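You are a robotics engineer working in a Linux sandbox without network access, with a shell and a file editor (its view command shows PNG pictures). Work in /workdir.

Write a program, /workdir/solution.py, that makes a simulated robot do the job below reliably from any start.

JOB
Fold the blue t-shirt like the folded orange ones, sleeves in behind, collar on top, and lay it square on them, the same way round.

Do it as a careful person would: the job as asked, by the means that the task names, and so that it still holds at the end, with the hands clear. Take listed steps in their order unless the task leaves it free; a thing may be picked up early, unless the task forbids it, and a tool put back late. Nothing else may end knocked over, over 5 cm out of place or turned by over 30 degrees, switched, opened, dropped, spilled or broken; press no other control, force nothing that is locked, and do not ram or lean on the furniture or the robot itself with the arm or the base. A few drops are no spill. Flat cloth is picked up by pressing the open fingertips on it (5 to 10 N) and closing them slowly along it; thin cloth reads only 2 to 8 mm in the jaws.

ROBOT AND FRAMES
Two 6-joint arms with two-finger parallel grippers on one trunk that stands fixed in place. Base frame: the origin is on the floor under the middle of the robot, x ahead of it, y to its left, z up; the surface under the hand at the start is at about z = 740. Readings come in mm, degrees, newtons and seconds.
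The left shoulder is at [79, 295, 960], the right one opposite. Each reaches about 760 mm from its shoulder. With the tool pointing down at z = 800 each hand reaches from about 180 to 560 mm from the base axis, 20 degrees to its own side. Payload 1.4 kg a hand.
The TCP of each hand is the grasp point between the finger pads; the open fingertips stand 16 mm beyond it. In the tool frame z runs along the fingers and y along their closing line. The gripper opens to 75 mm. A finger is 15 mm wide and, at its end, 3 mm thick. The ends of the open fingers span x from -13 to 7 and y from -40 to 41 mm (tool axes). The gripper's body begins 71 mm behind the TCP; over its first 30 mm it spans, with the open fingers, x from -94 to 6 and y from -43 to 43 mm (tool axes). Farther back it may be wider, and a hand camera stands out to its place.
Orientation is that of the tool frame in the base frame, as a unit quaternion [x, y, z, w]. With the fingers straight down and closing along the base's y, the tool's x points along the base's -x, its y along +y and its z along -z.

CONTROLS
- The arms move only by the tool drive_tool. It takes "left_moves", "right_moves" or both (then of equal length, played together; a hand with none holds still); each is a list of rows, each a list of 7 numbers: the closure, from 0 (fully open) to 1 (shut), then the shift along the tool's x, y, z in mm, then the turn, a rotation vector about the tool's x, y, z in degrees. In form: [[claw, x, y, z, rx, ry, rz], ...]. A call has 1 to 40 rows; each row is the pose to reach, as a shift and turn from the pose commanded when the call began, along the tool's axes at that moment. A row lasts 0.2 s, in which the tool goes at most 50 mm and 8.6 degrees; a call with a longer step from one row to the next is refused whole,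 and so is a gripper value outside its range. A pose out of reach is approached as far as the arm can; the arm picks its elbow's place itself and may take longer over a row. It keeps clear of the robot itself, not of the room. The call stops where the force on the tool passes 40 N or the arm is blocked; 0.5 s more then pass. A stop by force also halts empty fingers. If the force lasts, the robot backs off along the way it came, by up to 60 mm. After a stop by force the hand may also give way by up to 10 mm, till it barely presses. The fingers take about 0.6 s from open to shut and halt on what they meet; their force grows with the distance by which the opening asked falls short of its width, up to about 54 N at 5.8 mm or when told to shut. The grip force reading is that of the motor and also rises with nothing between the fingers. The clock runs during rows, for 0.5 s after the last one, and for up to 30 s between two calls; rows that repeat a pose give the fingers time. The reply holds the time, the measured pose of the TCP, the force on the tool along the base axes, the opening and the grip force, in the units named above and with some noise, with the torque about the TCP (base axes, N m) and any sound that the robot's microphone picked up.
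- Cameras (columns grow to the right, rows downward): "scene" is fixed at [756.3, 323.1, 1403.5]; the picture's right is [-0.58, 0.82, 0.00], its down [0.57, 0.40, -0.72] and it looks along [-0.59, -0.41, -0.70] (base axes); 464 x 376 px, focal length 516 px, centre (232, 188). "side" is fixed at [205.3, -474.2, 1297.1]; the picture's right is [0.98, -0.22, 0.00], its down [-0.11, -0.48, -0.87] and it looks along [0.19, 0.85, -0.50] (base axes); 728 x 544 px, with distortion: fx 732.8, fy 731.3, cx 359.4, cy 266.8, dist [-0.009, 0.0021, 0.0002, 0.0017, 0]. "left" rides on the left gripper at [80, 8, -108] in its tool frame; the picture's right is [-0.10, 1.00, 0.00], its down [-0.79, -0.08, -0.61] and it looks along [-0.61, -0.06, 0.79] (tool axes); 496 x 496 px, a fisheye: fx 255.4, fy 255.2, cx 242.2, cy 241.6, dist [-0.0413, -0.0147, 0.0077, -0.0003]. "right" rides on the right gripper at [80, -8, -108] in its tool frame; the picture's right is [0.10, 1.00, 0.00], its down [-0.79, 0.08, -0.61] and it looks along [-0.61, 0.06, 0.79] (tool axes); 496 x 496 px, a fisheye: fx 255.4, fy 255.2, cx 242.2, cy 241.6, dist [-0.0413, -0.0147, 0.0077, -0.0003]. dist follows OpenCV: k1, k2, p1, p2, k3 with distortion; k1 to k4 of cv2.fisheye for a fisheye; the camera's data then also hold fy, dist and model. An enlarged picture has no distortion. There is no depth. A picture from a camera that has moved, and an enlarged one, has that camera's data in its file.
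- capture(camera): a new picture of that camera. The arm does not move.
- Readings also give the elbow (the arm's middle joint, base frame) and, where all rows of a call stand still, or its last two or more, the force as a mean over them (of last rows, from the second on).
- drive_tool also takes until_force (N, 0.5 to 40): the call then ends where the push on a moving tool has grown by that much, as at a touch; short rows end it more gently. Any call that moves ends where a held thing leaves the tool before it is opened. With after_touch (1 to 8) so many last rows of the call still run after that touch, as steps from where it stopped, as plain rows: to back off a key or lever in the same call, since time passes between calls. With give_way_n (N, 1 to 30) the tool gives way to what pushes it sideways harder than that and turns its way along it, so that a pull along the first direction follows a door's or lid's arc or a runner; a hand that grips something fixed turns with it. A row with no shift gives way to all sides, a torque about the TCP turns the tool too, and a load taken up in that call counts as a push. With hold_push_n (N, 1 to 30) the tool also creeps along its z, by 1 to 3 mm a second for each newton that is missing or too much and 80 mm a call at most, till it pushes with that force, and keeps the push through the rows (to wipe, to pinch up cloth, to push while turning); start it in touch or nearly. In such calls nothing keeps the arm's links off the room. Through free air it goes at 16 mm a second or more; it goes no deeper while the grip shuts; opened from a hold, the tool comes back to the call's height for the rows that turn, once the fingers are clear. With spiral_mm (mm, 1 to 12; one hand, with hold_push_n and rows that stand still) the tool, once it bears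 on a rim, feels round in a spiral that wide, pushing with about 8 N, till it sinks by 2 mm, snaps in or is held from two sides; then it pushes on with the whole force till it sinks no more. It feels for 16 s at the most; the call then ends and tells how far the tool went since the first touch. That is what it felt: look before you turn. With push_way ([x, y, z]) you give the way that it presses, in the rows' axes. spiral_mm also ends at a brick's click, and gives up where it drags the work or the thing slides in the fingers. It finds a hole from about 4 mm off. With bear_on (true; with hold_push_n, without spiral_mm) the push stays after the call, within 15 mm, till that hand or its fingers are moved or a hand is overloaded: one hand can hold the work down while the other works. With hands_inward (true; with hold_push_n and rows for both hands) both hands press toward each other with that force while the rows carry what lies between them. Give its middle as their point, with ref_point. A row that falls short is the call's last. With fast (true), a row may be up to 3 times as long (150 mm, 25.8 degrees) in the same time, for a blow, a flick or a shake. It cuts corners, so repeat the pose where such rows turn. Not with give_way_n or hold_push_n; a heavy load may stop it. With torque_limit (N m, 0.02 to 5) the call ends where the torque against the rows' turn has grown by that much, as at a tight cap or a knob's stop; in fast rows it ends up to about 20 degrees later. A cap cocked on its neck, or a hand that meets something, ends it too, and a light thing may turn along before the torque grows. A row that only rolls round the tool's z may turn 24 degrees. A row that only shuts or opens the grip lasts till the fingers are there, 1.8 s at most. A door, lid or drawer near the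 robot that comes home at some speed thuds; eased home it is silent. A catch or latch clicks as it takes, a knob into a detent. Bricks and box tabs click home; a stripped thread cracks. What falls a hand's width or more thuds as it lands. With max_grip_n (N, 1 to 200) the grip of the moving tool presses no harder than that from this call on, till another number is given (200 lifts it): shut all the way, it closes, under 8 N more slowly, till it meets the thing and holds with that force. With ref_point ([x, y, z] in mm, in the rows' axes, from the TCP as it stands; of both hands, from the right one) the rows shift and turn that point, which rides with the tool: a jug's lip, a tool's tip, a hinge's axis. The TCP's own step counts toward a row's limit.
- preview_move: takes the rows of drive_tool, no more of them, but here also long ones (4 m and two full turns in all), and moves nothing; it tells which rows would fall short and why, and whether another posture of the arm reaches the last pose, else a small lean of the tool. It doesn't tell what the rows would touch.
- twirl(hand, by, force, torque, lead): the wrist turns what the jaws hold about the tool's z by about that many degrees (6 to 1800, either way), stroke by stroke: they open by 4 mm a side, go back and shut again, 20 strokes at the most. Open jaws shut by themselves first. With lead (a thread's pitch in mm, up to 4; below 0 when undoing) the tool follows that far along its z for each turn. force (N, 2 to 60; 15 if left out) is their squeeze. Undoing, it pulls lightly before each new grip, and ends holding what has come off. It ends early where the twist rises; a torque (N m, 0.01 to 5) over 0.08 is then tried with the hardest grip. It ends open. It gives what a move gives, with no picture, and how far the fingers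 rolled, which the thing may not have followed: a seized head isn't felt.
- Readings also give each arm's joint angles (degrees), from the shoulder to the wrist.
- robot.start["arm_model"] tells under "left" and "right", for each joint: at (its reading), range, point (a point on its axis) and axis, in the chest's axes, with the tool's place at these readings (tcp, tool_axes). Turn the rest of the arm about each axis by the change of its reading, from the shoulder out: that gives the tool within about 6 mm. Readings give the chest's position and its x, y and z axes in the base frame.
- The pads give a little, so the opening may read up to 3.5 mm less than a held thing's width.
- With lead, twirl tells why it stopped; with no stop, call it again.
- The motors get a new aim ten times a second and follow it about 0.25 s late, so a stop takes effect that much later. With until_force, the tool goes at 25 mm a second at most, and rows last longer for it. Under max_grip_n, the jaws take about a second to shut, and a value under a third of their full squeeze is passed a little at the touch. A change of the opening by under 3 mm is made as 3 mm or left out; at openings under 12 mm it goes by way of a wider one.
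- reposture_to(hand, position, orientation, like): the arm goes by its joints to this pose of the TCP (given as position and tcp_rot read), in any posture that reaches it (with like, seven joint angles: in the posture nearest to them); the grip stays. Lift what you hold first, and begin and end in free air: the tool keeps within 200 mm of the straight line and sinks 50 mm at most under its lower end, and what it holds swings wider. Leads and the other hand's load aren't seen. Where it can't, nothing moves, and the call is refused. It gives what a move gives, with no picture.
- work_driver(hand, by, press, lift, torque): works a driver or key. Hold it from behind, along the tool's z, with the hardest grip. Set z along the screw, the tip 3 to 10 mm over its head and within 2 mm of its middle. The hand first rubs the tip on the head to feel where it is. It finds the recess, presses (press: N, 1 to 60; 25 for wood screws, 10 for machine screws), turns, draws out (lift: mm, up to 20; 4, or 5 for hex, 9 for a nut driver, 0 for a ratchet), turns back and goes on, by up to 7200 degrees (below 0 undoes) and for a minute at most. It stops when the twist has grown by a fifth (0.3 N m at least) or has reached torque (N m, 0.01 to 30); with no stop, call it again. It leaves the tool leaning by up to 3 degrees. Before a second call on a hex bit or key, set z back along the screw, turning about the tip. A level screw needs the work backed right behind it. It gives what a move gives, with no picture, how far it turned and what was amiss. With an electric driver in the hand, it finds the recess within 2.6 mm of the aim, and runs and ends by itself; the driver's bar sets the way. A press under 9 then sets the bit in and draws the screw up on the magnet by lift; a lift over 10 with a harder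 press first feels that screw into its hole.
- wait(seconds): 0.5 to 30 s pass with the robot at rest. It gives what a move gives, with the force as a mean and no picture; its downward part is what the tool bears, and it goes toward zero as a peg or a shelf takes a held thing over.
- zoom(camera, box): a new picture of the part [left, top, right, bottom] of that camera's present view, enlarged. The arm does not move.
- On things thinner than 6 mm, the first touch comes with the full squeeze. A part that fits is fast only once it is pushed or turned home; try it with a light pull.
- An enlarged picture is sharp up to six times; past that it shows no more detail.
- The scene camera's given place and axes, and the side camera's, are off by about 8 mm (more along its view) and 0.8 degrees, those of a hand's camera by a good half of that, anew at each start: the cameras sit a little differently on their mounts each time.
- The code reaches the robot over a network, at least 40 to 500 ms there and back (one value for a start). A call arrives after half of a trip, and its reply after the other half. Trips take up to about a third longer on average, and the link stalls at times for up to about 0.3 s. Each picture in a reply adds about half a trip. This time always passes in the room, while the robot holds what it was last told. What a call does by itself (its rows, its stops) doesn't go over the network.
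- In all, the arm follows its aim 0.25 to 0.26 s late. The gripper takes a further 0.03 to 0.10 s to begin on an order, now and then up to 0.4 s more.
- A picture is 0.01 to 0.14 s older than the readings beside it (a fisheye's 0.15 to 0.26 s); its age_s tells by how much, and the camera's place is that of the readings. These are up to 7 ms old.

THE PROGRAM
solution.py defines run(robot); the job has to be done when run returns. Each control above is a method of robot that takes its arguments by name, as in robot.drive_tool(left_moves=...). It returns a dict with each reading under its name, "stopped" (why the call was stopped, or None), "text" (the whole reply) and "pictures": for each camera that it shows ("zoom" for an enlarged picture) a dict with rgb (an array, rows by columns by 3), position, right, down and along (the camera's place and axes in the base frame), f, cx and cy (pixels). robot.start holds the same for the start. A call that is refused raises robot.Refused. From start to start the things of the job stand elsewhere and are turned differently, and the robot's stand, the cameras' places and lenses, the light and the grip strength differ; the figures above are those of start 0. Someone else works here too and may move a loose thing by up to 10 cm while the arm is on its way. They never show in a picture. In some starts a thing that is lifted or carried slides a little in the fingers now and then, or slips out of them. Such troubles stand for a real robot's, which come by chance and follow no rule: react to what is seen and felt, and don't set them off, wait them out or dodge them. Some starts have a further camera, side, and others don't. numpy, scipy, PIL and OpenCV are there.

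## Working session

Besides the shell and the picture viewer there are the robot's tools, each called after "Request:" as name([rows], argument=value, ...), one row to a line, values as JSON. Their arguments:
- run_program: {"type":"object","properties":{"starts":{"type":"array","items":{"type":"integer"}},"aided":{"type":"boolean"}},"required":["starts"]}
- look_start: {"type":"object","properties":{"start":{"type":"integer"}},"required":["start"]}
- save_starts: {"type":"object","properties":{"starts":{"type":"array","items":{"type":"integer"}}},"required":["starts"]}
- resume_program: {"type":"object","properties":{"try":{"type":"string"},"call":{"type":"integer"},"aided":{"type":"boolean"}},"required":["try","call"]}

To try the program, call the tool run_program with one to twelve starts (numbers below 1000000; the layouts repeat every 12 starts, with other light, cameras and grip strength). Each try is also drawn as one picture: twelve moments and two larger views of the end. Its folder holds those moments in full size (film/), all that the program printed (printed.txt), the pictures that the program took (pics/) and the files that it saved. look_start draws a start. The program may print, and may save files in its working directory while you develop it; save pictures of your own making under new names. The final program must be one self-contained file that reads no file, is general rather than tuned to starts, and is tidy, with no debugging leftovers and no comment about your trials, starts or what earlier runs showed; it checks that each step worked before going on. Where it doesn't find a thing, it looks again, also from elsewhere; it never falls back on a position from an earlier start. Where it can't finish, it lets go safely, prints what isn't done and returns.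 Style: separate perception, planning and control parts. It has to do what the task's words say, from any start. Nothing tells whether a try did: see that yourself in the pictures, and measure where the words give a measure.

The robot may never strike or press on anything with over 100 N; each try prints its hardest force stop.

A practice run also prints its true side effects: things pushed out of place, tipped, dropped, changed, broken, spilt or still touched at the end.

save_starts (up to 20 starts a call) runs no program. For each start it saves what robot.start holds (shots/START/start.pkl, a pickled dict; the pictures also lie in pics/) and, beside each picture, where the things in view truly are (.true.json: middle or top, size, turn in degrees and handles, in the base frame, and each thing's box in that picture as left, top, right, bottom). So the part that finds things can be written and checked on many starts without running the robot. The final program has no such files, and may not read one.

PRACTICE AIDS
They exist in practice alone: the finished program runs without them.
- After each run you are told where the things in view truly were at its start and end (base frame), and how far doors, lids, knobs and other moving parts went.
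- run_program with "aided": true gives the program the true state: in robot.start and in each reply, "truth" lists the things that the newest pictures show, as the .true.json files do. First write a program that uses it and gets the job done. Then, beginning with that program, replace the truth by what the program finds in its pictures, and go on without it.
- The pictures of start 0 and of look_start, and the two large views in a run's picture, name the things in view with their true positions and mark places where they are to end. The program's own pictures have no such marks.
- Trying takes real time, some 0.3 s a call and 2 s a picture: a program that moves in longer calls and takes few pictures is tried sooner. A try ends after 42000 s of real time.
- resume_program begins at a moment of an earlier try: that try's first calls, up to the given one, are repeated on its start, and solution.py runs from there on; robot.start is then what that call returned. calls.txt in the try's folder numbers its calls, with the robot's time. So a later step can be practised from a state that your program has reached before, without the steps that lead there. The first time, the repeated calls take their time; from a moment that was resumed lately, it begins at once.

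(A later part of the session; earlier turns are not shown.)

```bash
cd /workdir; cat src/h_job.py src/f_steps.py
```

```text
# ======================================================================================
# The job. Each step looks whether the one before it worked, acts, and names the step that follows.
# ======================================================================================

MAX_STEPS = 80
STEPS_TO_REFOLD = 20
PILE_RIM = np.array([6.0, 8.0])  # by so much the rounded pile is longer and wider than it looks


class Job:
    def __init__(self, robot):
        self.calibration = Calibration(robot.start)
        self.arms = Arms(robot, self.calibration)
        self.space = self.arms.space
        self.planner = self.laid = self.pile_home = self.stacked = None
        self.whereabouts = np.array([450.0, 0.0])
        self.random = np.random.default_rng(0)
        self.steps = self.rounds = self.lays = 0
        self.undone = "the blue shirt is not folded"

    def do(self):
        self.get_bearings()
        self.go_on(self.spread)

    def go_on(self, step):
        failures = 0
        while step and self.steps < MAX_STEPS + 12 * (step != self.spread):
            self.steps += 1
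            try:
                step, failures = step(), 0
            except (Failure, self.arms.robot.Refused) as trouble:
                print(f"{step.__name__}: {trouble}")
                self.set_down()
                failures += 1
                if failures > 1 and step != self.restore:
                    step = self.fetch if failures % 4 == 0 else self.spread

    @property
    def tolerance(self):
        """How large a flaw is let pass: more as the chances to do better run out."""
        return np.interp(self.steps, [MAX_STEPS / 4, MAX_STEPS], [1.0, 1.5])

    # ---- Looking ----

    def take_pictures(self, poses):
        with self.arms.route() as route:
            route.move({hand: poses.get(hand, survey_pose(hand, self.whereabouts)) for hand in HANDS}, QUICK)
            route.pause(2)
        return [self.arms.picture(hand) for hand in poses]

    def sweep(self):
        return [picture for joints in SWEEP
                for picture in self.take_pictures({hand: pose_at(hand, np.array(joints, float)) for hand in HANDS})]

    def search(self, colour, heights, pictures=None):
        """Roughly where the garment of this colour is, from the picture of a sweep that shows the most of it."""
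        surveys = [Survey([picture], self.calibration.table, colour, heights) for picture in pictures or self.sweep()]
        found = [survey for survey in surveys if survey.found]
        if not found:
            raise Failure(f"nothing {colour.__name__} is on the table")
        return np.median([survey.centre for survey in found], axis=0)

    def get_bearings(self):
        pictures = self.sweep()
        if self.calibration.fit(pictures) < 0.6 and self.calibration.fit(self.sweep()) < 0.4:
            raise Failure("the table's edges are not clear")
        self.arms.take_bearings()
        pictures = [self.calibration.locate(picture) for picture in pictures]
        self.whereabouts = self.search(Picture.blue, FLAT, pictures)
        self.look_at_pile(self.search(Picture.orange, PILED, pictures))

    def survey(self, poses, colour, heights):
        pictures = self.take_pictures(poses)
        survey = Survey(pictures, self.calibration.table, colour, heights)
        if survey.found:
            outline = at_height(survey.outline, heights[-1])
            pictures = [self.arms.picture(picture.hand, picture.box_around(outline)) for picture in pictures]
            survey = Survey(pictures, self.calibration.table, colour, heights)
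        return survey

    def overlook(self, place):
        near = min(HANDS, key=lambda hand: norm(place - shoulder(hand)[:2]))
        return {near: overlook_pose(self.space, near, place)}

    def look_at_pile(self, place):
        for _ in range(3):
            survey = self.survey(self.overlook(place), Picture.orange, PILED)
            if survey.found and survey.face_up and not survey.cut_off:
                known, seen = self.space.pile, Rectangle.around(survey.outline).facing(survey.centre - survey.print_centre)
                self.space.pile = Rectangle(seen.centre, seen.angle, *PILE_RIM + [seen.length, seen.width])
                if not known or norm(known.centre - self.space.pile.centre) > 20:
                    self.planner = Planner(self.space)
                return
            place = survey.centre if survey.found else self.search(Picture.orange, PILED)
        raise Failure("the pile of orange shirts was not found")

    def look_at_shirt(self, heights=FLAT):
        for attempt in range(3):
            poses = {} if heights == STACKED else {hand: survey_pose(hand, self.whereabouts) for hand in HANDS}
            if attempt == 1 or not poses:
                poses.update(self.overlook(self.whereabouts))
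            survey = self.survey(poses, Picture.blue, heights)
            self.whereabouts = survey.centre if survey.found else self.search(Picture.blue, FLAT)
            if survey.found and (attempt == 2 or not survey.cut_off):
                return survey
        raise Failure("the blue shirt was not found")

    # ---- Handling ----

    def pinch(self, poses, width, slide=(0.0, 0.0)):
        with self.arms.route() as route:
            add_pinch(route, poses, width, slide)
        if not all(self.arms.holds_cloth(hand) for hand in poses):
            raise Failure("a pinch came up empty")

    def pull_taut(self, span, height):
        """Spread the hands till they lag behind their aim; returns the length of the cloth between them."""
        gap = span.gap
        while span.gap - gap < 24 and span.gap < 600:
            span = span.moved(wider=55)
            try:
                with self.arms.route() as route:
                    route.move(span.poses(self.space, height), BRISK)
                    route.pause(1)
            except Unreachable:
                break
            gap = norm(self.arms.pose("left")[:3] - self.arms.pose("right")[:3])
        return gap - 8

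    def tow(self, tow):
        self.pinch({tow.hand: tow.pose}, NARROW, -(GRIP - 3) * heading(tow.stops[0][2]))
        with self.arms.route() as route:
            add_tow(route, tow.hand, tow.stops)
        self.whereabouts = tow.stops[-1][0] - 100 * heading(tow.stops[-1][2])

    def shove(self, shove):
        """Feel for the table beside the pile, then push along it."""
        hand = shove.pusher.hand
        with self.arms.route() as route:
            add_probe(route, hand, backed(shove.poses[0]), shove.pusher.width)
        self.space.pile = None
        try:
            with self.arms.route(np.clip(self.arms.pose(hand)[2] - TABLE_Z, -14, 3) - 1) as route:
                add_shove(route, hand, shove.poses)
        finally:
            self.space.pile = shove.end

    def set_down(self):
        """After a mishap: lay on the table whatever still hangs from a hand, open the jaws and lift them."""
        for _ in range(3):
            self.arms.take_bearings()
            holding = [hand for hand in HANDS if self.arms.holds_cloth(hand) and self.arms.pose(hand)[2] > TABLE_Z + 100]
            try:
                with self.arms.route() as route:
                    route.jaws([hand for hand in HANDS if hand not in holding], OPENING)
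                    route.pause(2)
                    if holding:
                        add_lowering(route, holding[-1], self.planner.home.span)
                        self.whereabouts = self.planner.home.span.moved(150).middle
                    route.move({hand: lifted(route.end(hand), max(TABLE_Z + 130 - route.end(hand)[2], 0)) for hand in HANDS}, BRISK)
                return
            except Failure as trouble:
                print(f"letting go: {trouble}")
        self.arms.open_jaws()

    def push_pile_home(self, garment=None):
        """Give the pile one push toward where it stood, if it needs one."""
        shoves = self.pile_home and PileMover(self.calibration).homing(self.space.pile, self.pile_home, garment)[1]
        if shoves:
            self.shove(shoves[0])
        return bool(shoves)

    @property
    def pile_astray(self):
        return self.pile_home is not None and misplacement(self.space.pile, self.pile_home) > 1.5

    # ---- Steps ----

    def fetch(self, survey=None):
        """One hand takes the shirt by a corner and lays it where both hands reach it."""
        hand, pose = self.planner.fetching(survey or self.look_at_shirt(STACKED if self.stacked else FLAT))
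        self.laid = self.stacked = None
        self.undone, self.whereabouts = "the blue shirt is not folded", self.planner.home.span.moved(70).middle
        with self.arms.route() as route:
            route.move({OTHER[hand]: parked(OTHER[hand])}, QUICK)
        self.pinch({hand: pose}, WIDE)
        with self.arms.route() as route:
            route.shift([hand], [0, 0, 60], BRISK)
            add_lowering(route, hand, self.planner.home.span)
        return self.spread

    def spread(self, survey=None):
        """Hang the shirt from both hands, shake it and lay it out; from a fold line, this makes the first long fold."""
        survey = survey or self.look_at_shirt()
        if self.space.pile.outside(survey.outline).min() < -25:
            return self.fetch(survey)
        if self.pile_astray:
            self.look_at_pile(self.space.pile.centre)
            if self.push_pile_home(Rectangle.around(survey.outline)):
                return self.spread
        lie, whim = Lie(survey, self.laid), np.clip(0.2 * (self.rounds - 3), 0, 2.5)
        holds = sorted(possible_holds(lie, self.laid), key=lambda hold: hold.cost + whim * self.random.random())
        self.rounds += 1
        plan = self.planner.spreading(lie, holds, self.arms.row)
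        if not plan:
            return self.fetch(survey)
        hold, poses, lay, collar = plan
        self.pinch(poses, hold.width)
        self.laid, thicknesses = None, [self.arms.opening(hand) for hand in HANDS]
        hanging, height = lay.span.moved(0.45 * lay.travel, -12), hold.hang + 70
        with self.arms.route() as route:
            add_lift(route, 80)
            add_carry(route, hanging, height, QUICK)
        if hold.slack:
            hanging = replace(hanging, gap=self.pull_taut(hanging, height) - 10)
            lay = self.planner.widened(lay, hold, hanging.gap + 10, collar, self.arms.row)
        with self.arms.route() as route:
            route.move(hanging.poses(self.space, height), BRISK)
            add_shakes(route, hanging, height)
            add_lay(route, lay.span, lay.travel, hold.hang, 8 if hold.lengthwise else 13)
        self.laid = Laid([lay.span.place(hand) for hand in HANDS], thicknesses, np.sign(lay.travel) * heading(lay.span.angle))
        self.whereabouts = lay.span.moved(0.45 * lay.travel).middle
        return self.tuck if collar else self.spread

    def tuck(self):
        """Fold the second side in behind, which leaves a strip."""
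        survey = self.look_at_shirt()
        fold = second_fold(Lie(survey, self.laid), self.tolerance)
        if fold is None:
            return self.spread(survey)
        poses, way = self.planner.tucking(*fold)
        self.pinch(poses, NARROW, GRIP * fold[1])
        self.laid = None
        with self.arms.route() as route:
            add_tuck(route, Span.held_by(poses), way)
        self.rounds = 0
        return self.halve

    def halve(self):
        """Lift the strip by its middle and lay it with the lower half underneath."""
        survey = self.look_at_shirt(FOLDED)
        strip = survey.face_up and survey.frame(survey.print_centre - survey.centre)
        if not strip or strip_flaw(survey, strip) > self.tolerance:
            return self.spread(survey)
        spots = across_spots(survey, strip, strip.length / 2 - FOLDED_LENGTH * min(strip.length / 462, 1), HALVING_GAP)
        plan = self.planner.halving(Span.between(*spots), strip.width + 15, self.arms.row)
        if not plan:
            self.tow(self.planner.haul(strip, (0, 180), lambda moved: self.planner.halving_cost(moved.centre, moved.angle)))
            return self.halve
        poses, lay = plan
        self.pinch(poses, NARROW)
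        with self.arms.route() as route:
            add_halving(route, lay)
        self.whereabouts, self.lays = lay.span.moved(HALF_HANG / 2).middle, 0
        return self.stack

    def stack(self):
        """Push the pile to where both hands reach over it, and lay the folded shirt on it."""
        survey = self.look_at_shirt(FOLDED)
        packet = survey.face_up and survey.frame(survey.centre - survey.print_centre)
        if not packet or packet_flaw(survey, packet, self.space.pile) > 1.3 * self.tolerance:
            return self.spread(survey)
        self.undone = "the folded blue shirt is not on the pile"
        self.look_at_pile(self.space.pile.centre)
        self.pile_home = self.pile_home or self.space.pile
        shoves = self.planner.stacking_cost(self.space.pile) > STACKING_COST and self.planner.berthing(
            self.space.pile, self.pile_home, packet)
        if shoves:
            self.shove(shoves[0])
            return self.stack
        return self.lay_on_pile(survey, packet)

    def lay_on_pile(self, survey, packet):
        poses = self.planner.stacking(packet, across_spots(survey, packet, GRIP + 8 - packet.length / 2, STACKING_GAP))
        self.pinch(poses, NARROW, (GRIP - 3) * packet.along)
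        held = replace(Span.held_by({hand: self.arms.pose(hand) for hand in HANDS}), floor=self.space.ground(packet.centre))
        self.stacked = None
        with self.arms.route() as route:
            add_stacking(route, held, *self.planner.pile_lay(packet, held))
        self.lays += 1
        return self.inspect

    def look_at_stack(self):
        """See the shirt on the pile; the pile under it has moved as the shirt has."""
        self.whereabouts = self.space.pile.centre
        survey = self.look_at_shirt(STACKED)
        packet = survey.frame(self.space.pile.along)
        self.stacked = self.stacked or (self.space.pile, packet)
        self.space.pile = self.stacked[0].carried(self.stacked[1], packet)
        return survey, packet

    def inspect(self):
        """See whether the shirt is neat and lies square on the pile; if it is only askew, lay it again."""
        survey, packet = self.look_at_stack()
        if not survey.face_up or packet_flaw(survey, packet, self.space.pile) > self.tolerance:
            self.undone = "the blue shirt is not neatly folded"
        elif stack_flaw(survey, self.space.pile) > self.tolerance:
            self.undone = "the blue shirt does not lie square on the pile"
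            if self.lays < 3:
                return self.lay_on_pile(survey, packet)
        else:
            self.undone = None
        return self.restore

    def restore(self):
        """Push the pile back to where it stood. If the shirt on it will not do, begin again."""
        if self.push_pile_home():
< truncated lines 310-448 >
...s end when they lay the cloth, and how far ahead of that they begin."""
    span: Span
    travel: float
    cost: float


@dataclass
class Tow:
    """One hand's pinch on an edge, and the stops through which it draws it."""
    hand: str
    pose: np.ndarray
    stops: list


class Planner:
    """Chooses poses and places so that each step is in reach and leaves the next one in reach."""

    def __init__(self, space):
        self.space, self.table = space, space.calibration.table
        self.reach = functools.partial(holding_reach, space.calibration)
        self._halving_cost = functools.lru_cache(None)(self._halving_cost)

    def home(self):
        """A good place to lay the shirt, however it is held."""
        return self.lay(Hold("any", 0.0, None, None), 400.0, 1)

    @staticmethod
    def _spans(gap, turns, step):
        angle, x, y = (a.ravel() for a in np.meshgrid(turns, np.arange(80.0, 720, step), np.arange(-640.0, 641, step)))
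        return Span(np.c_[x, y], angle, gap)

    def _lay_costs(self, spans, trail, hang, yaws):
        """For each span, the cost and the travel of laying there; `yaws` gives a hand's choice of yaws at a place."""
        def cost(height, ahead):
            return sum(self.reach(hand, height).cost(place, *yaws(hand, place))
                       for hand in HANDS for place in [spans.place(hand, trail * ahead)])

        travels = hang + np.array([25.0, 0, -25, -55, -90, -130])
        starts = np.array([cost(50 * round(hang / 50 + 0.4), travel) + (max(hang + 25 - travel, 0) / 55) ** 2 for travel in travels])
        cloth = Rectangle(spans.moved(trail * 0.37 * hang).middle, spans.angle, 0.84 * hang, spans.gap + 30)
        swept = Rectangle(spans.moved(trail * (hang / 2 - 35)).middle, spans.angle, hang + 70, spans.gap + 50)
        costs = cost(12, 0) + cost(12, -55) + starts.min(0) + overhang(self.table, cloth.corners()).sum(0) + crowding(swept, self.space.pile)
        return costs, trail * travels[starts.argmin(0)]

    def _pinch_costs(self, spans, *closings):
        return sum(self.reach(hand, 0).cost(place, *(closing + turn for closing in closings for turn in (90, -90)))
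                   + 4 * overhang(self.table, place, 25) for hand in HANDS for place in [spans.place(hand)])

    def lay(self, hold, gap, trail, collar=None):
        """Where to lay the held shirt; with `collar`, the hand at that end, this makes the first long fold."""
        spans = self._spans(gap, np.arange(-60.0, 61, 5), 20)
        if hold.lengthwise:
            costs, travels = self._lay_costs(spans, trail, hold.hang, lambda *_: (spans.angle + 90, spans.angle - 90))
            beyond = hold.hang - SLEEVE_TIP[0] + TOP_FOLD - (15 if collar else 0)
            costs += self._pinch_costs(spans.moved(trail * beyond, 425 - gap), spans.angle)
        else:
            costs, travels = self._lay_costs(spans, trail, hold.hang, lambda hand, place: [outward(hand, place)])
            costs += 0.3 * self._pinch_costs(spans.moved(trail * 300, 400 - gap), *(spans.angle + np.c_[[0, 45, 90, 135]]))
        if collar:
            middles, ups = spans.moved(trail * (TOP_FOLD - GRIP)).middle, spans.angle + 90 * SIDE[collar]
            index, cost = cheapest(costs, lambda i: min(self.halving_cost(middles[i], ups[i]), 7.0), 1500)
        else:
            index, cost = costs.argmin(), costs.min()
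        return Lay(spans.pick(index), travels[index], cost)

    def spreading(self, lie, holds, start):
        """The first of these holds that is in reach: it, the poses that pinch it, its lay, and the hand at the collar
        if this makes the first long fold."""
        for hold in holds:
            for cost, poses, lay, collar in sorted(self._ways_to_hold(hold, lie.survey.face_up), key=lambda way: way[0]):
                route = Route(self.space, start)
                add_pinch(route, poses, hold.width)
                add_lift(route, 80)
                add_carry(route, lay.span.moved(0.45 * lay.travel), hold.hang + 70, QUICK)
                add_lay(route, lay.span, lay.travel, hold.hang, 12)
                if route.possible():
                    return hold, poses, lay, collar
        return None

    def widened(self, lay, hold, gap, collar, start):
        """The lay anew for a shirt that has been pulled out to `gap`; a slacker one if the arms have no room for that."""
        for gap in np.linspace(gap, lay.span.gap, 4):
            found = self.lay(hold, gap, np.sign(lay.travel), collar)
            found.span = replace(found.span, yaws=lay.span.yaws, limit=lay.span.limit)
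            route = Route(self.space, start)
            add_lay(route, found.span, found.travel, hold.hang, 8)
            if route.possible():
                return found
        return lay

    def fetching(self, survey):
        """The hand that best reaches a corner of the outline, and its pose there."""
        options = [(cost - corner.sharpness / 60, hand, pose) for corner in survey.corners() for hand in HANDS
                   for stance in [self.space.stance(hand, corner.tip + 32 * corner.inward, bearing(corner.inward) + 90, 60)]
                   for cost, pose in zip(stance.costs[:1], stance.poses)]
        if not options:
            raise Unreachable("the shirt is out of reach")
        return min(options, key=lambda option: option[0])[1:]

    def _ways_to_hold(self, hold, face_up):
        play = 20 if hold.lengthwise else 60
        for order in ([0, 1], [1, 0]):
            spots, closings = hold.spots[order], np.array(hold.closings)[order]
            span = Span.between(*spots)
            if abs(wrap(span.angle)) > 125 or not self.space.together(spots, closings, play)[1]:
                continue
            trail, collar = 1, None
            if hold.lengthwise:
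                trail = np.sign(hold.body @ heading(span.angle)) * (1 if face_up else -1)
                collar = HANDS[order.index(1)] if hold.kind == "fold" and face_up else None
            lay = self.lay(hold, max(span.gap + 8, 400), trail, collar)
            turn = wrap(lay.span.angle - span.angle)
            wishes = [outward(hand, lay.span.place(hand, min(lay.travel / 2, 0))) for hand in HANDS]
            if hold.lengthwise:
                wishes = [wish + wrap(lay.span.angle + 90 - wish, 180) for wish in wishes]
            cost, poses = self.space.together(spots, closings, play, np.array(wishes) - turn)
            if poses:
                lay.span = replace(lay.span, gap=span.gap + 8, yaws=Span.held_by(poses).yaws, limit=105 if hold.lengthwise else 50)
                yield cost + lay.cost + abs(turn) / 90, poses, lay, collar

    def tucking(self, spots, body):
        """The poses that pinch the second long fold, and which way of their span the body lies."""
        ways = [self.space.together(spots[order] + GRIP * body, [bearing(body)] * 2, 20, slide=GRIP * body)
                for order in ([0, 1], [1, 0]) if abs(wrap(Span.between(*spots[order]).angle)) < 110]
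        _, poses = min(ways, key=lambda way: way[0])
        if not poses:
            raise Unreachable("the second long fold is out of reach")
        return poses, np.sign(body @ heading(Span.held_by(poses).angle))

    def halving_poses(self, span):
        places = [span.place(hand) for hand in HANDS]
        if self.table.outside(places).max() > -20:
            return np.inf, None
        return across_pinch(self.space, places, span.angle)

    def halving_cost(self, middle, up):
        """The cost of pinching across a strip at `middle`, with some room for it lying a little elsewhere."""
        return self._halving_cost(*np.round(middle / 20).astype(int).tolist(), int(round(wrap(up) / 5)))

    def _halving_cost(self, x, y, up):
        return self.halving_poses(Span(20.0 * np.array([x, y]), 5.0 * up, HALVING_GAP))[0]

    def halving(self, span, width, start):
        """The poses that pinch across the strip at this span, and its lay; nothing if that is out of reach."""
        _, poses = self.halving_poses(span)
        if not poses:
            return None
        lay = self.packet_lay(Span.held_by(poses), width)
        route = Route(self.space, start)
        add_pinch(route, poses, NARROW)
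        add_halving(route, lay)
        return (poses, lay) if route.possible() else None

    def packet_lay(self, held, width):
        """Where to lay the shirt that hangs by its middle, so that both hands can take it to the pile from there."""
        spans = replace(self._spans(held.gap + TAUT, np.arange(-100.0, 101, 5), 20), yaws=held.yaws)
        yaws = dict(zip(HANDS, held.yaws))
        costs, travels = self._lay_costs(spans, 1, HALF_HANG, lambda hand, place: [
            natural_yaw(hand, place, spans.angle + yaws[hand], spans.limit)])
        for hand in HANDS:
            off = wrap(spans.angle + yaws[hand] - outward(hand, spans.place(hand)))
            costs += (np.maximum(abs(off) - spans.limit, 0) / 25) ** 2
        packets = Rectangle(spans.moved(FOLDED_LENGTH / 2 - GRIP).middle, spans.angle, FOLDED_LENGTH, width)
        near = np.nonzero(costs < costs.min() + 8)[0]
        folds = spans.pick(near)
        crowded = Space(self.space.calibration, replace(self.berth, length=self.berth.length + 40, width=self.berth.width + 40))
        costs = (costs[near] + np.minimum(self._inward_cost(folds, 0, 10, -GRIP - 15), 8)
                 + (wrap(folds.angle - self.berth.angle) / 60) ** 2 + crowding(packets.pick(near), self.berth, 50))

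        def tightness(index):
            poses = folds.pick(index).poses(self.space, 15)
            pickup, _ = across_pinch(crowded, [replace(folds.pick(index), gap=STACKING_GAP).place(hand, -5) for hand in HANDS],
                                     folds.angle[index], scoop=True)
            return max(8 - self.space.margins(np.array([poses[hand] for hand in HANDS])).min(), 0) ** 2 / 16 + min(pickup, 8)

        index, cost = cheapest(costs, tightness, 400)
        return Lay(folds.pick(index), travels[near[index]], cost)

    def _hitch_cost(self, hand, hitch, way):
        return np.maximum(*(self.reach(hand, 0).cost(hitch + out * heading(way), way + 90, way - 90) for out in (0, GRIP)))

    def _inward_cost(self, spans, height, *aheads):
        """The cost of both hands standing at the spans, and ahead of them, with their fingers sloping toward each other."""
        return sum(np.max([self.reach(hand, height).cost(spans.place(hand, ahead), spans.angle - 90 * SIDE[hand],
                                                   spans.angle - 70 * SIDE[hand]) for ahead in aheads], 0) for hand in HANDS)

    def stacking_cost(self, piles):
        """The cost of laying the folded shirt on a pile that stands there."""
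        spans = Span(piles.point(GRIP - FOLDED_LENGTH / 2, 0), piles.angle, STACKING_GAP + TAUT)
        beyond = sum(np.maximum(norm(spans.place(hand, HALF_HANG) - shoulder(hand)[:2]) - 730, 0) for hand in HANDS)
        return beyond / 25 + np.minimum(self._inward_cost(spans, PILE_HEIGHT + 15, 0, -NARROW)
                                        + self._inward_cost(spans, PILE_HEIGHT + HALF_HANG + 25, HALF_HANG + 5), 5)

    def berthing(self, pile, home, garment=None):
        """The pushes to where both hands reach over the pile, even if it ends a little off, and it can be pushed home."""
        def cost(piles):
            return sum(self.stacking_cost(replace(piles, centre=piles.point(8, 8 * side), angle=piles.angle + 5 * side))
                       for side in (1, -1))

        mover = PileMover(self.space.calibration)
        return mover.plan(pile, lambda piles: 2 * cost(piles), garment, extra=lambda end: mover.homing(end, home, depth=1)[0])[1]

    def berth(self):
        """Where the pile will stand once both hands reach over it."""
        pile = self.space.pile
        shoves = self.berthing(pile, pile) if self.stacking_cost(pile) > STACKING_COST else []
        return shoves[-1].goal if shoves else pile

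    def stacking(self, packet, spots):
        """The poses that pinch the folded shirt at its fold."""
        _, poses = across_pinch(self.space, spots, packet.angle, scoop=True)
        if not poses:
            raise Unreachable("the folded shirt is out of reach")
        return poses

    def pile_lay(self, packet, held):
        """The lay that brings the shirt, pinched at this span, square onto the pile; and how far it hangs."""
        pile = self.space.pile
        along, across = packet.local(held.middle)
        span = replace(held, middle=pile.point(along + 5, across), angle=held.angle + wrap(pile.angle - packet.angle), floor=PILE_HEIGHT)
        hang = packet.length / 2 - along
        return Lay(span.moved(wider=TAUT), hang + 5, 0.0), hang

    def haul(self, garment, edges, next_cost):
        """The straight tow along the table, by one of these edges, that leaves the garment best for the next step."""
        options = []
        for turn in edges:
            box = leading_with(garment, turn)
            arm = box.length / 2 - GRIP
            hitch = box.point(arm, 0)
            off, distance = (a.ravel() for a in np.meshgrid(np.arange(-90.0, 91, 7.5), np.arange(30.0, 451, 30)))
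            costs = distance / 300 + (off / 60) ** 2
            for share in (0.5, 1.0):
                end = hitch + share * distance[:, None] * heading(box.angle + off)
                way = trailed(box.angle, box.angle + off, share * distance, box)
                moved = Rectangle(end - arm * heading(way), way, box.length, box.width)
                costs += crowding(moved, self.space.pile) / 2 + overhang(self.table, moved.corners(), -40).sum(0) / 4
            for hand in HANDS:
                reach = (self._hitch_cost(hand, hitch[None], box.angle)
                         + self.reach(hand, 12).cost(end + 55 * heading(way), *(way + np.array([[60], [90], [120], [-60], [-90], [-120]]))))
                index, cost = cheapest(costs + reach, lambda i: next_cost(leading_with(moved.pick(i), -turn)))
                options.append((cost, hand, hitch, box.angle, off[index], distance[index], box))
        cost, hand, hitch, way, off, distance, box = min(options, key=lambda option: option[0])
        if cost == np.inf:
            raise Unreachable("the shirt cannot be drawn to where both hands reach it")
        return self._tow(hand, [(hitch + run * heading(way + off), 16.0, trailed(way, way + off, run, box))
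                                for run in distance * np.array([0, 0.1, 0.4, 0.7, 1])])

    def _tow(self, hand, stops):
        (hitch, _, way), (end, _, last_way) = stops[0], stops[-1]
        wish = outward(hand, (hitch + end) / 2) - wrap(last_way - way) / 2
        stance = self.space.stance(hand, hitch, way, 20, wish + wrap(way + 90 - wish, 180), -GRIP * heading(way))
        if not len(stance.costs):
            raise Unreachable("the edge of the shirt is out of reach")
        return Tow(hand, stance.poses[0], stops)
```

```bash
cd /workdir; sed -n 305,330p src/h_job.py; sed -n 1,126p src/f_steps.py
```

```text
        return self.restore

    def restore(self):
        """Push the pile back to where it stood. If the shirt on it will not do, begin again."""
        if self.push_pile_home():
            self.look_at_stack()
            return self.restore
        return self.fetch if self.undone and self.steps < MAX_STEPS - STEPS_TO_REFOLD else None


def run(robot):
    job = Job(robot)
    try:
        job.do()
    except (Failure, robot.Refused) as trouble:
        print(f"Gave up: {trouble}")
    job.set_down()
    print(f"Not done: {job.undone}." if job.undone else "The blue shirt lies folded on the pile.")
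    if job.pile_astray:
        print("Not done: the pile is not back where it stood.")


# ======================================================================================
# Planning: where to take hold of the shirt, and where to lay it
# ======================================================================================

# Distances of the two long folds from the shirt's middle. They are made narrow, as they spread while the shirt hangs.
HEM_FOLD, TOP_FOLD, SEAM = 101.0, 95.0, 153.0
INSET = 20.0  # of a pinch from the cloth's edge
HALVING_GAP, STACKING_GAP = 104.0, 88.0  # between the hands as they pinch across the strip, and then its fold
STACKING_COST = 1.5  # at most, for the pile to count as within reach of both hands


@dataclass
class Hold:
    """Two spots by which to hang the shirt. In a lengthwise hold the first is on the hem."""
    kind: str
    cost: float
    spots: np.ndarray
    closings: tuple
    hang: float = 440.0
    body: np.ndarray = None  # in a lengthwise hold, the way from the held line to the shirt's middle
    slack: bool = True  # whether there may be cloth to pull out between the spots

    @property
    def lengthwise(self):
        return self.body is not None

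    @property
    def width(self):
        return NARROW if self.lengthwise else WIDE


def lengthwise_holds(lie):
    """Along a fold line or a side seam: hung from these, the rest of the shirt falls straight. A shirt that has to
    be turned over is held near its seam, since what is outside the hands falls over its front."""
    lines = list(itertools.product((HEM_FOLD, SEAM), (TOP_FOLD, SEAM)))
    for side, (hem, top) in itertools.product((1, -1), lines):
        ends, misses = lie.line(side * hem, side * top)
        way, on_fold = unit(ends[1] - ends[0]), SEAM not in (hem, top)
        if norm(ends[1] - ends[0]) > 280:
            cost = 1.5 * (not on_fold if lie.survey.face_up else top != SEAM)
            cost += np.maximum(misses - 8, 0).sum() / 18 + 4.5 * (1 - lie.wing(side)) + max(600 - lie.spread.score, 0) / 150
            yield Hold("fold" if on_fold else "seam", cost, ends + np.outer([INSET, -INSET], way), (bearing(way) + 90,) * 2,
                       SLEEVE_TIP[0] + (hem + 3 * top) / 4 - 22, -side * lie.spread.across, misses.max() > 15 or not on_fold)


def corner_worths(corners, laid):
    """How likely each corner of the outline is one of the shirt's own: it is sharp and thin, or it hung lowest."""
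    worths = np.clip((np.array([corner.sharpness for corner in corners]) - 50) / 90, 0, 1)
    if laid:
        tips = np.array([corner.tip for corner in corners])
        for end, thickness in zip(laid.ends, laid.thicknesses):
            worths += (norm(tips - end) < 80) * np.interp(thickness, [4.0, 6.0], [0.2, -0.3])
        worths = np.maximum(worths, 1.3 * (laid.depth(tips) / max(laid.depth(tips).max(), 120)) ** 4)
    return worths


def outline_holds(lie, laid):
    """By two corners of the outline; best are a corner of the hem and the tip of the sleeve above it."""
    corners = lie.survey.corners()
    tips, worths = np.array([corner.tip for corner in corners]), corner_worths(corners, laid)
    own = lie.spread.own(tips)
    hems, sleeves = (lie.known * np.clip(1.4 - norm(np.c_[abs(own[:, 0]), own[:, 1]] - point) / reach, 0, 1)
                     for point, reach in ((HEM_CORNER, 80), (SLEEVE_TIP, 130)))
    for i, j in itertools.combinations(range(len(corners)), 2):
        apart, same_line = norm(tips[i] - tips[j]), laid is not None and laid.depth(tips[[i, j]]).max() < 90
        flank = (own[i, 0] * own[j, 0] > 0) * max(hems[i] * sleeves[j], hems[j] * sleeves[i])
        cost = (np.interp(apart, [130, 330, 400, 600], [8.3, 7.0, 7.0, 7.4]) - worths[i] - worths[j] + 2.0 * same_line
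                - 2.2 * flank - 0.6 * sleeves[i] * sleeves[j] + hems[i] * hems[j])
        if apart > 130:
            yield Hold("outline", cost, np.array([corners[k].tip + 26 * corners[k].inward for k in (i, j)]),
                       tuple(bearing(corners[k].inward) + 90 for k in (i, j)))


def possible_holds(lie, laid):
    return [*outline_holds(lie, laid), *(lengthwise_holds(lie) if lie.known else ())]


def second_fold(lie, tolerance):
    """The spots and the way to the body for the second long fold, if the first is made and the rest lies well."""
    if not (lie.known and lie.survey.face_up):
        return None
    side, heights = max((1, -1), key=lie.wing), np.linspace(40, 400, 10)
    edge = np.array([lie.survey.shape.stretch(lie.spread.on_table((0, v)), -side * lie.spread.across)[1] for v in heights])
    line = np.polyfit(heights, edge, 1)
    hem, top = np.polyval(line, [0, top_edge(TOP_FOLD)])
    ends, misses = lie.line(side * (2 * HEM_FOLD - hem), side * (2 * TOP_FOLD - top))
    flaws = [abs(edge - np.polyval(line, heights)).max() / 14, abs(hem - HEM_FOLD) / 22, abs(top - TOP_FOLD) / 14,
             lie.panel_flaw(-side * 75, side * 115) / 18, misses.max() / 22, (1 - lie.wing(side)) / 0.35,
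             (PRINT_AREA - lie.survey.print_area) / 1800]
    print('flaws', np.round(flaws, 2), round(hem), round(top))  # DEV
    if max(flaws) > tolerance:
        return None
    return ends + np.outer([INSET, -INSET], unit(ends[1] - ends[0])), -side * lie.spread.across


def across_spots(survey, box, along, gap):
    """Where the left and the right hand pinch across the garment, `along` from its box's middle: through the sides
    that are folded in, and so far inside that these hang straight."""
    middle, across = box.point(along, 0), left_of(box.along)
    edges = np.median([survey.shape.stretch(box.point(along + step, 0), across) for step in (0, 15, 30)], 0)
    shift = edges.mean() - np.clip(box.local(survey.print_centre)[1], -12, 12) / 2
    return middle + (shift + np.c_[[0.5, -0.5]] * gap) * across


def across_pinch(space, spots, up, scoop=False):
    """The cost and the poses of pinching there, the hands facing each other. To scoop up a fold, they slide onto it."""
    wishes = [up - 90 * SIDE[hand] for hand in HANDS]
    if scoop:
        return space.together(spots, [up] * 2, 20, wishes, GRIP * heading(up), (35, 10))
    return space.together(spots, [up] * 2, 30, wishes)


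def trailed(way, pull, distance, box):
    """Which way a garment's edge leads once it has been drawn so far in the direction `pull`."""
    arm = box.length / 2 - GRIP / 2
    pivot = arm + (box.length ** 2 + box.width ** 2) / (13 * arm)
    return pull + 2 * np.degrees(np.arctan(np.tan(np.radians(wrap(way - pull)) / 2) * np.exp(-distance / pivot)))


@dataclass
class Lay:
    """Where the hands end when they lay the cloth, and how far ahead of that they begin."""
    span: Span
    travel: float
```

```bash
cd /workdir; cat src/c_survey.py src/c_tshirt.py
```

```text
# ======================================================================================
# Perception: garments seen from above
# ======================================================================================

CELL = 2.5
PILE_HEIGHT = 41.0
# Heights above the table between which a garment's edge is widest.
FLAT, FOLDED, PILED, STACKED = (5.0,), (6.0, 14.0), (12.0, 32.0), (PILE_HEIGHT + 6.0, PILE_HEIGHT + 14.0)


def resample(loop, step):
    """Points at even steps along a closed outline."""
    loop = np.vstack([loop, loop[:1]])
    length = np.r_[0.0, np.cumsum(norm(np.diff(loop, axis=0)))]
    places = np.linspace(0, length[-1], max(int(length[-1] / step), 8), endpoint=False)
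    return np.stack([np.interp(places, length, loop[:, k]) for k in range(2)], 1)


def polygon_area(loop):
    return 0.5 * (left_of(loop) * np.roll(loop, -1, 0)).sum()


class Shape:
    """A patch on a grid that tells how far any point lies outside it; negative inside."""

    def __init__(self, grid, mask):
        self.grid = grid
        self.distance = grid.cell * np.where(mask, 0.5 - ndimage.distance_transform_edt(mask),
                                             ndimage.distance_transform_edt(~mask) - 0.5)

    def outside(self, points):
        cells = self.grid.to_cells(np.reshape(points, (-1, 2)))
        found = ndimage.map_coordinates(self.distance, cells.T[::-1], order=1, mode="nearest")
        return found.reshape(np.shape(points)[:-1])

    def stretch(self, point, way):
        """From where to where the line through `point` runs over the patch; nothing if it misses."""
        steps = np.arange(-650.0, 650.0)
        inside = steps[self.outside(point + steps[:, None] * way) < 0]
        return inside[[0, -1]] if len(inside) else np.zeros(2)


@dataclass
class Corner:
    """A place where the cloth's outline juts out."""
    tip: np.ndarray
    inward: np.ndarray
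    sharpness: float


class Survey:
    """What several pictures together show of the garment of one colour."""

    def __init__(self, pictures, table, colour, heights):
        corners = table.corners()
        self.grid = grid = Grid(np.maximum(corners.min(0) - 60, [-250, -1100]),
                                np.minimum(corners.max(0) + 60, [1100, 1100]), CELL)
        covered, bare, yellow = np.zeros((3, *grid.shape))
        for picture in pictures:
            cloth = colour(picture)
            printed = picture.print_on(cloth)
            cloth = ndimage.binary_fill_holes(shrink(grow(picture.to_blurred_edge(cloth) | printed, 3), 3))
            hidden = grow(shrink((picture.robot() | picture.white()) & ~cloth, 2), 4)
            for height in heights:
                pixels = grid.pixels(picture, TABLE_Z + height)
                covered += sample(cloth, pixels) > 0.5
                bare += sample(~cloth & ~hidden, pixels) > 0.5
            yellow += sample(printed, pixels) > 0.5
        mask = (covered > 0) & (bare == 0) & (table.outside(grid.points) < (50 if heights == FLAT else 0))
        self._describe(ndimage.binary_fill_holes(largest_patch(grow(shrink(mask, 1), 1))), yellow > 0)
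        self.cut_off = (grow(self.mask, 2) & (covered + bare == 0)).sum() > 20

    def _describe(self, mask, yellow):
        self.mask, printed = mask, mask & yellow
        self.area, self.print_area = mask.sum() * CELL ** 2, printed.sum() * CELL ** 2
        self.print_centre = self.grid.points[printed].mean(0) if printed.any() else None
        self.found = self.area > 8000
        if self.found:
            outline = self.grid.to_world(outer_contour(mask))
            outline = resample(ndimage.gaussian_filter1d(outline, 1.0, axis=0, mode="wrap"), 4.0)
            self.outline = outline if polygon_area(outline) > 0 else outline[::-1]
            self.centre = self.grid.points[mask].mean(0)
            self.shape = Shape(self.grid, mask)

    @property
    def face_up(self):
        return self.print_area > 500

    def corners(self, span=10):
        ahead = unit(np.roll(self.outline, -span, 0) - self.outline)
        behind = unit(self.outline - np.roll(self.outline, span, 0))
        turn = np.degrees(np.arctan2((left_of(behind) * ahead).sum(1), (behind * ahead).sum(1)))
        peaks = (turn > 30) & (turn == ndimage.maximum_filter1d(turn, 2 * span - 3, mode="wrap"))
        return [Corner(self.outline[i], unit(ahead[i] - behind[i]), turn[i]) for i in np.nonzero(peaks)[0]]

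    def box(self, up):
        """The rectangle that follows the outline most closely, its length running toward `up`."""
        rough = Rectangle.around(self.outline).facing(up)
        x = least_squares(lambda x: Rectangle(x[:2], *x[2:]).outside(self.outline),
                          np.r_[rough.centre, rough.angle, rough.length - 5, rough.width - 5],
                          loss="soft_l1", f_scale=3.0).x
        return Rectangle(x[:2], *x[2:])

    def frame(self, up):
        """That rectangle, drawn out to the tips of the collar."""
        box = self.box(up)
        low, high = -box.length / 2, box.local(self.outline)[:, 0].max()
        return Rectangle(box.point((low + high) / 2, 0), box.angle, high - low, box.width)

    def bounds(self, box):
        """How far the outline reaches in the axes of the box: backward and to the right, then ahead and to the left."""
        return np.percentile(box.local(self.outline), [1, 99], axis=0)


# The shirt spread out, in its own axes: u runs across it, v from the hem to the collar.
HEM_CORNER, ARMPIT, CUFF, SLEEVE_TIP = (170.0, 0.0), (177.0, 278.0), (219.0, 286.0), (262.0, 368.0)
SHOULDER, COLLAR_SIDE, NAPE, PRINT = (186.0, 427.0), (55.0, 478.0), (18.0, 464.0), (0.0, 307.0)
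HALF_SHIRT = np.array([HEM_CORNER, ARMPIT, CUFF, SLEEVE_TIP, SHOULDER, COLLAR_SIDE, NAPE])
SHIRT = np.vstack([HALF_SHIRT, HALF_SHIRT[::-1] * [-1, 1]])
PRINT_AREA = 6700.0
SHIRT_MIDDLE = np.array([0.0, 240.0])


def filled(grid, *polygons):
    image = np.zeros(grid.shape, np.uint8)
    for polygon in polygons:
        cv2.fillPoly(image, [np.round(grid.to_cells(polygon) * 16).astype(np.int32)], 1, shift=4)
    return image > 0


@dataclass
class Spread:
    """The shirt lying flat, its middle at `origin` and its collar toward `angle`."""
    origin: np.ndarray
    angle: float
    score: float = 0.0

    @property
    def up(self):
        return heading(self.angle)

    @property
    def across(self):
        return -left_of(self.up)

    def on_table(self, own):
        return self.origin + (np.asarray(own, float) - SHIRT_MIDDLE) @ np.array([self.across, self.up])

    def own(self, points):
        return SHIRT_MIDDLE + (points - self.origin) @ np.array([self.across, self.up]).T


@dataclass
class Laid:
    """How the shirt was last laid down: where the hands let go, how thick it was in them, and which way it trails."""
    ends: np.ndarray
    thicknesses: np.ndarray
    trail: np.ndarray

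    def depth(self, points):
        return (points - self.ends[0]) @ self.trail


SHIRT_GRID = Grid((-600, -400), (600, 900), CELL)


def fit_spread(survey, laid):
    """The flat shirt that covers the cloth and shares the most of its outline. Where the cloth was held, its outline
    tells little; where it hung lowest, nothing can be turned in."""
    def trust(points):
        return np.clip(laid.depth(points) / 90, 0.3, 1) if laid else np.ones(points.shape[:-1])

    shirt = Shape(SHIRT_GRID, filled(SHIRT_GRID, SHIRT))
    rim, outline = resample(SHIRT, 10.0), survey.outline[::3]
    field, stamp = Grid(survey.centre - 560, survey.centre + 560, 8.0), Grid((-340, -340), (348, 348), 8.0)
    distance = survey.shape.outside(field.points)
    near = (trust(field.points) * np.exp(-(distance / 12) ** 2)).astype(np.float32)
    edge = (abs(distance) < 4).astype(np.float32)
    guesses = []
    for angle in range(0, 360, 5):
        beyond = shirt.outside(Spread(np.zeros(2), angle).own(stamp.points))
        gain = cv2.matchTemplate(near, (abs(beyond) < 4).astype(np.float32), cv2.TM_CCORR)
        loss = cv2.matchTemplate(edge, np.clip(beyond / 20 - 0.5, 0, 1.5).astype(np.float32), cv2.TM_CCORR)
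        _, score, _, cell = cv2.minMaxLoc(gain - loss)
        guesses.append(Spread(field.to_world(cell) + 340, angle, score))
    scores = np.array([guess.score for guess in guesses])
    peaks = [g for g, top in zip(guesses, ndimage.maximum_filter1d(scores, 5, mode="wrap")) if g.score == top]

    def misses(x, weights):
        spread = Spread(x[:2], x[2])
        return weights * survey.shape.outside(spread.on_table(rim)), np.maximum(shirt.outside(spread.own(outline)), 0)

    fits = []
    for guess in sorted(peaks, key=lambda guess: -guess.score)[:10]:
        x = least_squares(lambda x: np.concatenate(misses(x, trust(guess.on_table(rim)) > 0.6)), np.r_[guess.origin, guess.angle],
                          loss="arctan", f_scale=9.0, x_scale=[4, 4, 1], max_nfev=20).x
        spread = Spread(x[:2], x[2])
        off_rim, uncovered = misses(x, 1.0)
        spread.score = (10.0 * trust(spread.on_table(rim)) @ np.exp(-(off_rim / 9) ** 2)
                        - 12.0 * np.clip(uncovered / 20 - 0.5, 0, 1.5).sum())
        if laid:
            spread.score -= 2.0 * max(laid.depth(spread.on_table(SHIRT)).max() - laid.depth(outline).max() - 45, 0)
        if survey.print_area > 2000:
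            spread.score -= 6.0 * np.clip(norm(spread.on_table(PRINT) - survey.print_centre) - 25, 0, 80)
        fits.append(spread)
    return max(fits, key=lambda spread: spread.score)


def top_edge(u):
    return np.interp(abs(u), *np.array([NAPE, COLLAR_SIDE, SHOULDER, SLEEVE_TIP]).T)


class Lie:
    """How the shirt lies: the flat shirt that fits it best, and where the cloth falls short of that."""

    def __init__(self, survey, laid):
        self.survey, self.spread = survey, fit_spread(survey, laid)
        self.known = self.spread.score + survey.area / 400 > 660

    def miss(self, own):
        """How far these points of the flat shirt lie outside the cloth."""
        return self.survey.shape.outside(self.spread.on_table(own))

    def line(self, hem, top):
        """Where the line from u = `hem` on the hem to u = `top` on the top edge truly ends, and how far off."""
        ends = self.spread.on_table([(hem, 0.0), (top, top_edge(top))])
        way = unit(ends[1] - ends[0])
        found = ends[0] + self.survey.shape.stretch(ends[0], way)[:, None] * way
        return found, norm(found - ends)

    def wing(self, side):
        """The share of the sleeve and flank on this side that lies spread out."""
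        wing = SHIRT_GRID.points[filled(SHIRT_GRID, SHIRT) & (side * SHIRT_GRID.points[..., 0] > 115)]
        return np.mean(self.miss(wing[::7]) < 5)

    def panel_flaw(self, low, high):
        """By how much the hem or the top edge is out of place between u = `low` and u = `high`."""
        u = np.linspace(low, high, 25)
        return max(np.percentile(abs(self.miss(np.c_[u, v])), 90) for v in (0 * u, top_edge(u)))


def strip_flaw(survey, strip):
    """How far the shirt with both sides folded in is from being straight and even; one is as much as will do."""
    widths = np.array([np.ptp(survey.shape.stretch(strip.point(share * strip.length, 0), left_of(strip.along)))
                       for share in (-0.42, 0.0, 0.4)])
    return max(abs(strip.length - 467) / 38, *abs(widths - [196, 185, 188]) / [28, 15, 28],
               strip.outside(survey.outline).max() / 24, abs(strip.local(survey.print_centre)[1]) / 18)


def packet_flaw(survey, packet, pile):
    """Likewise for the folded shirt: its size against the pile's, what juts out or is missing, and its print's place."""
    size = np.ptp(survey.bounds(packet), axis=0)
    return max(*abs(size - [pile.length, pile.width]) / 22, packet.outside(survey.outline).max() / 15,
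               (1 - survey.area / size.prod()) / 0.15, *abs(packet.local(survey.print_centre) - [-47, 0]) / [25, 18])


def stack_flaw(survey, pile):
    """Likewise for how the folded shirt's edges lie to those of the pile."""
    return abs(survey.bounds(pile) - np.outer([-0.5, 0.5], [pile.length, pile.width])).max() / 19
```

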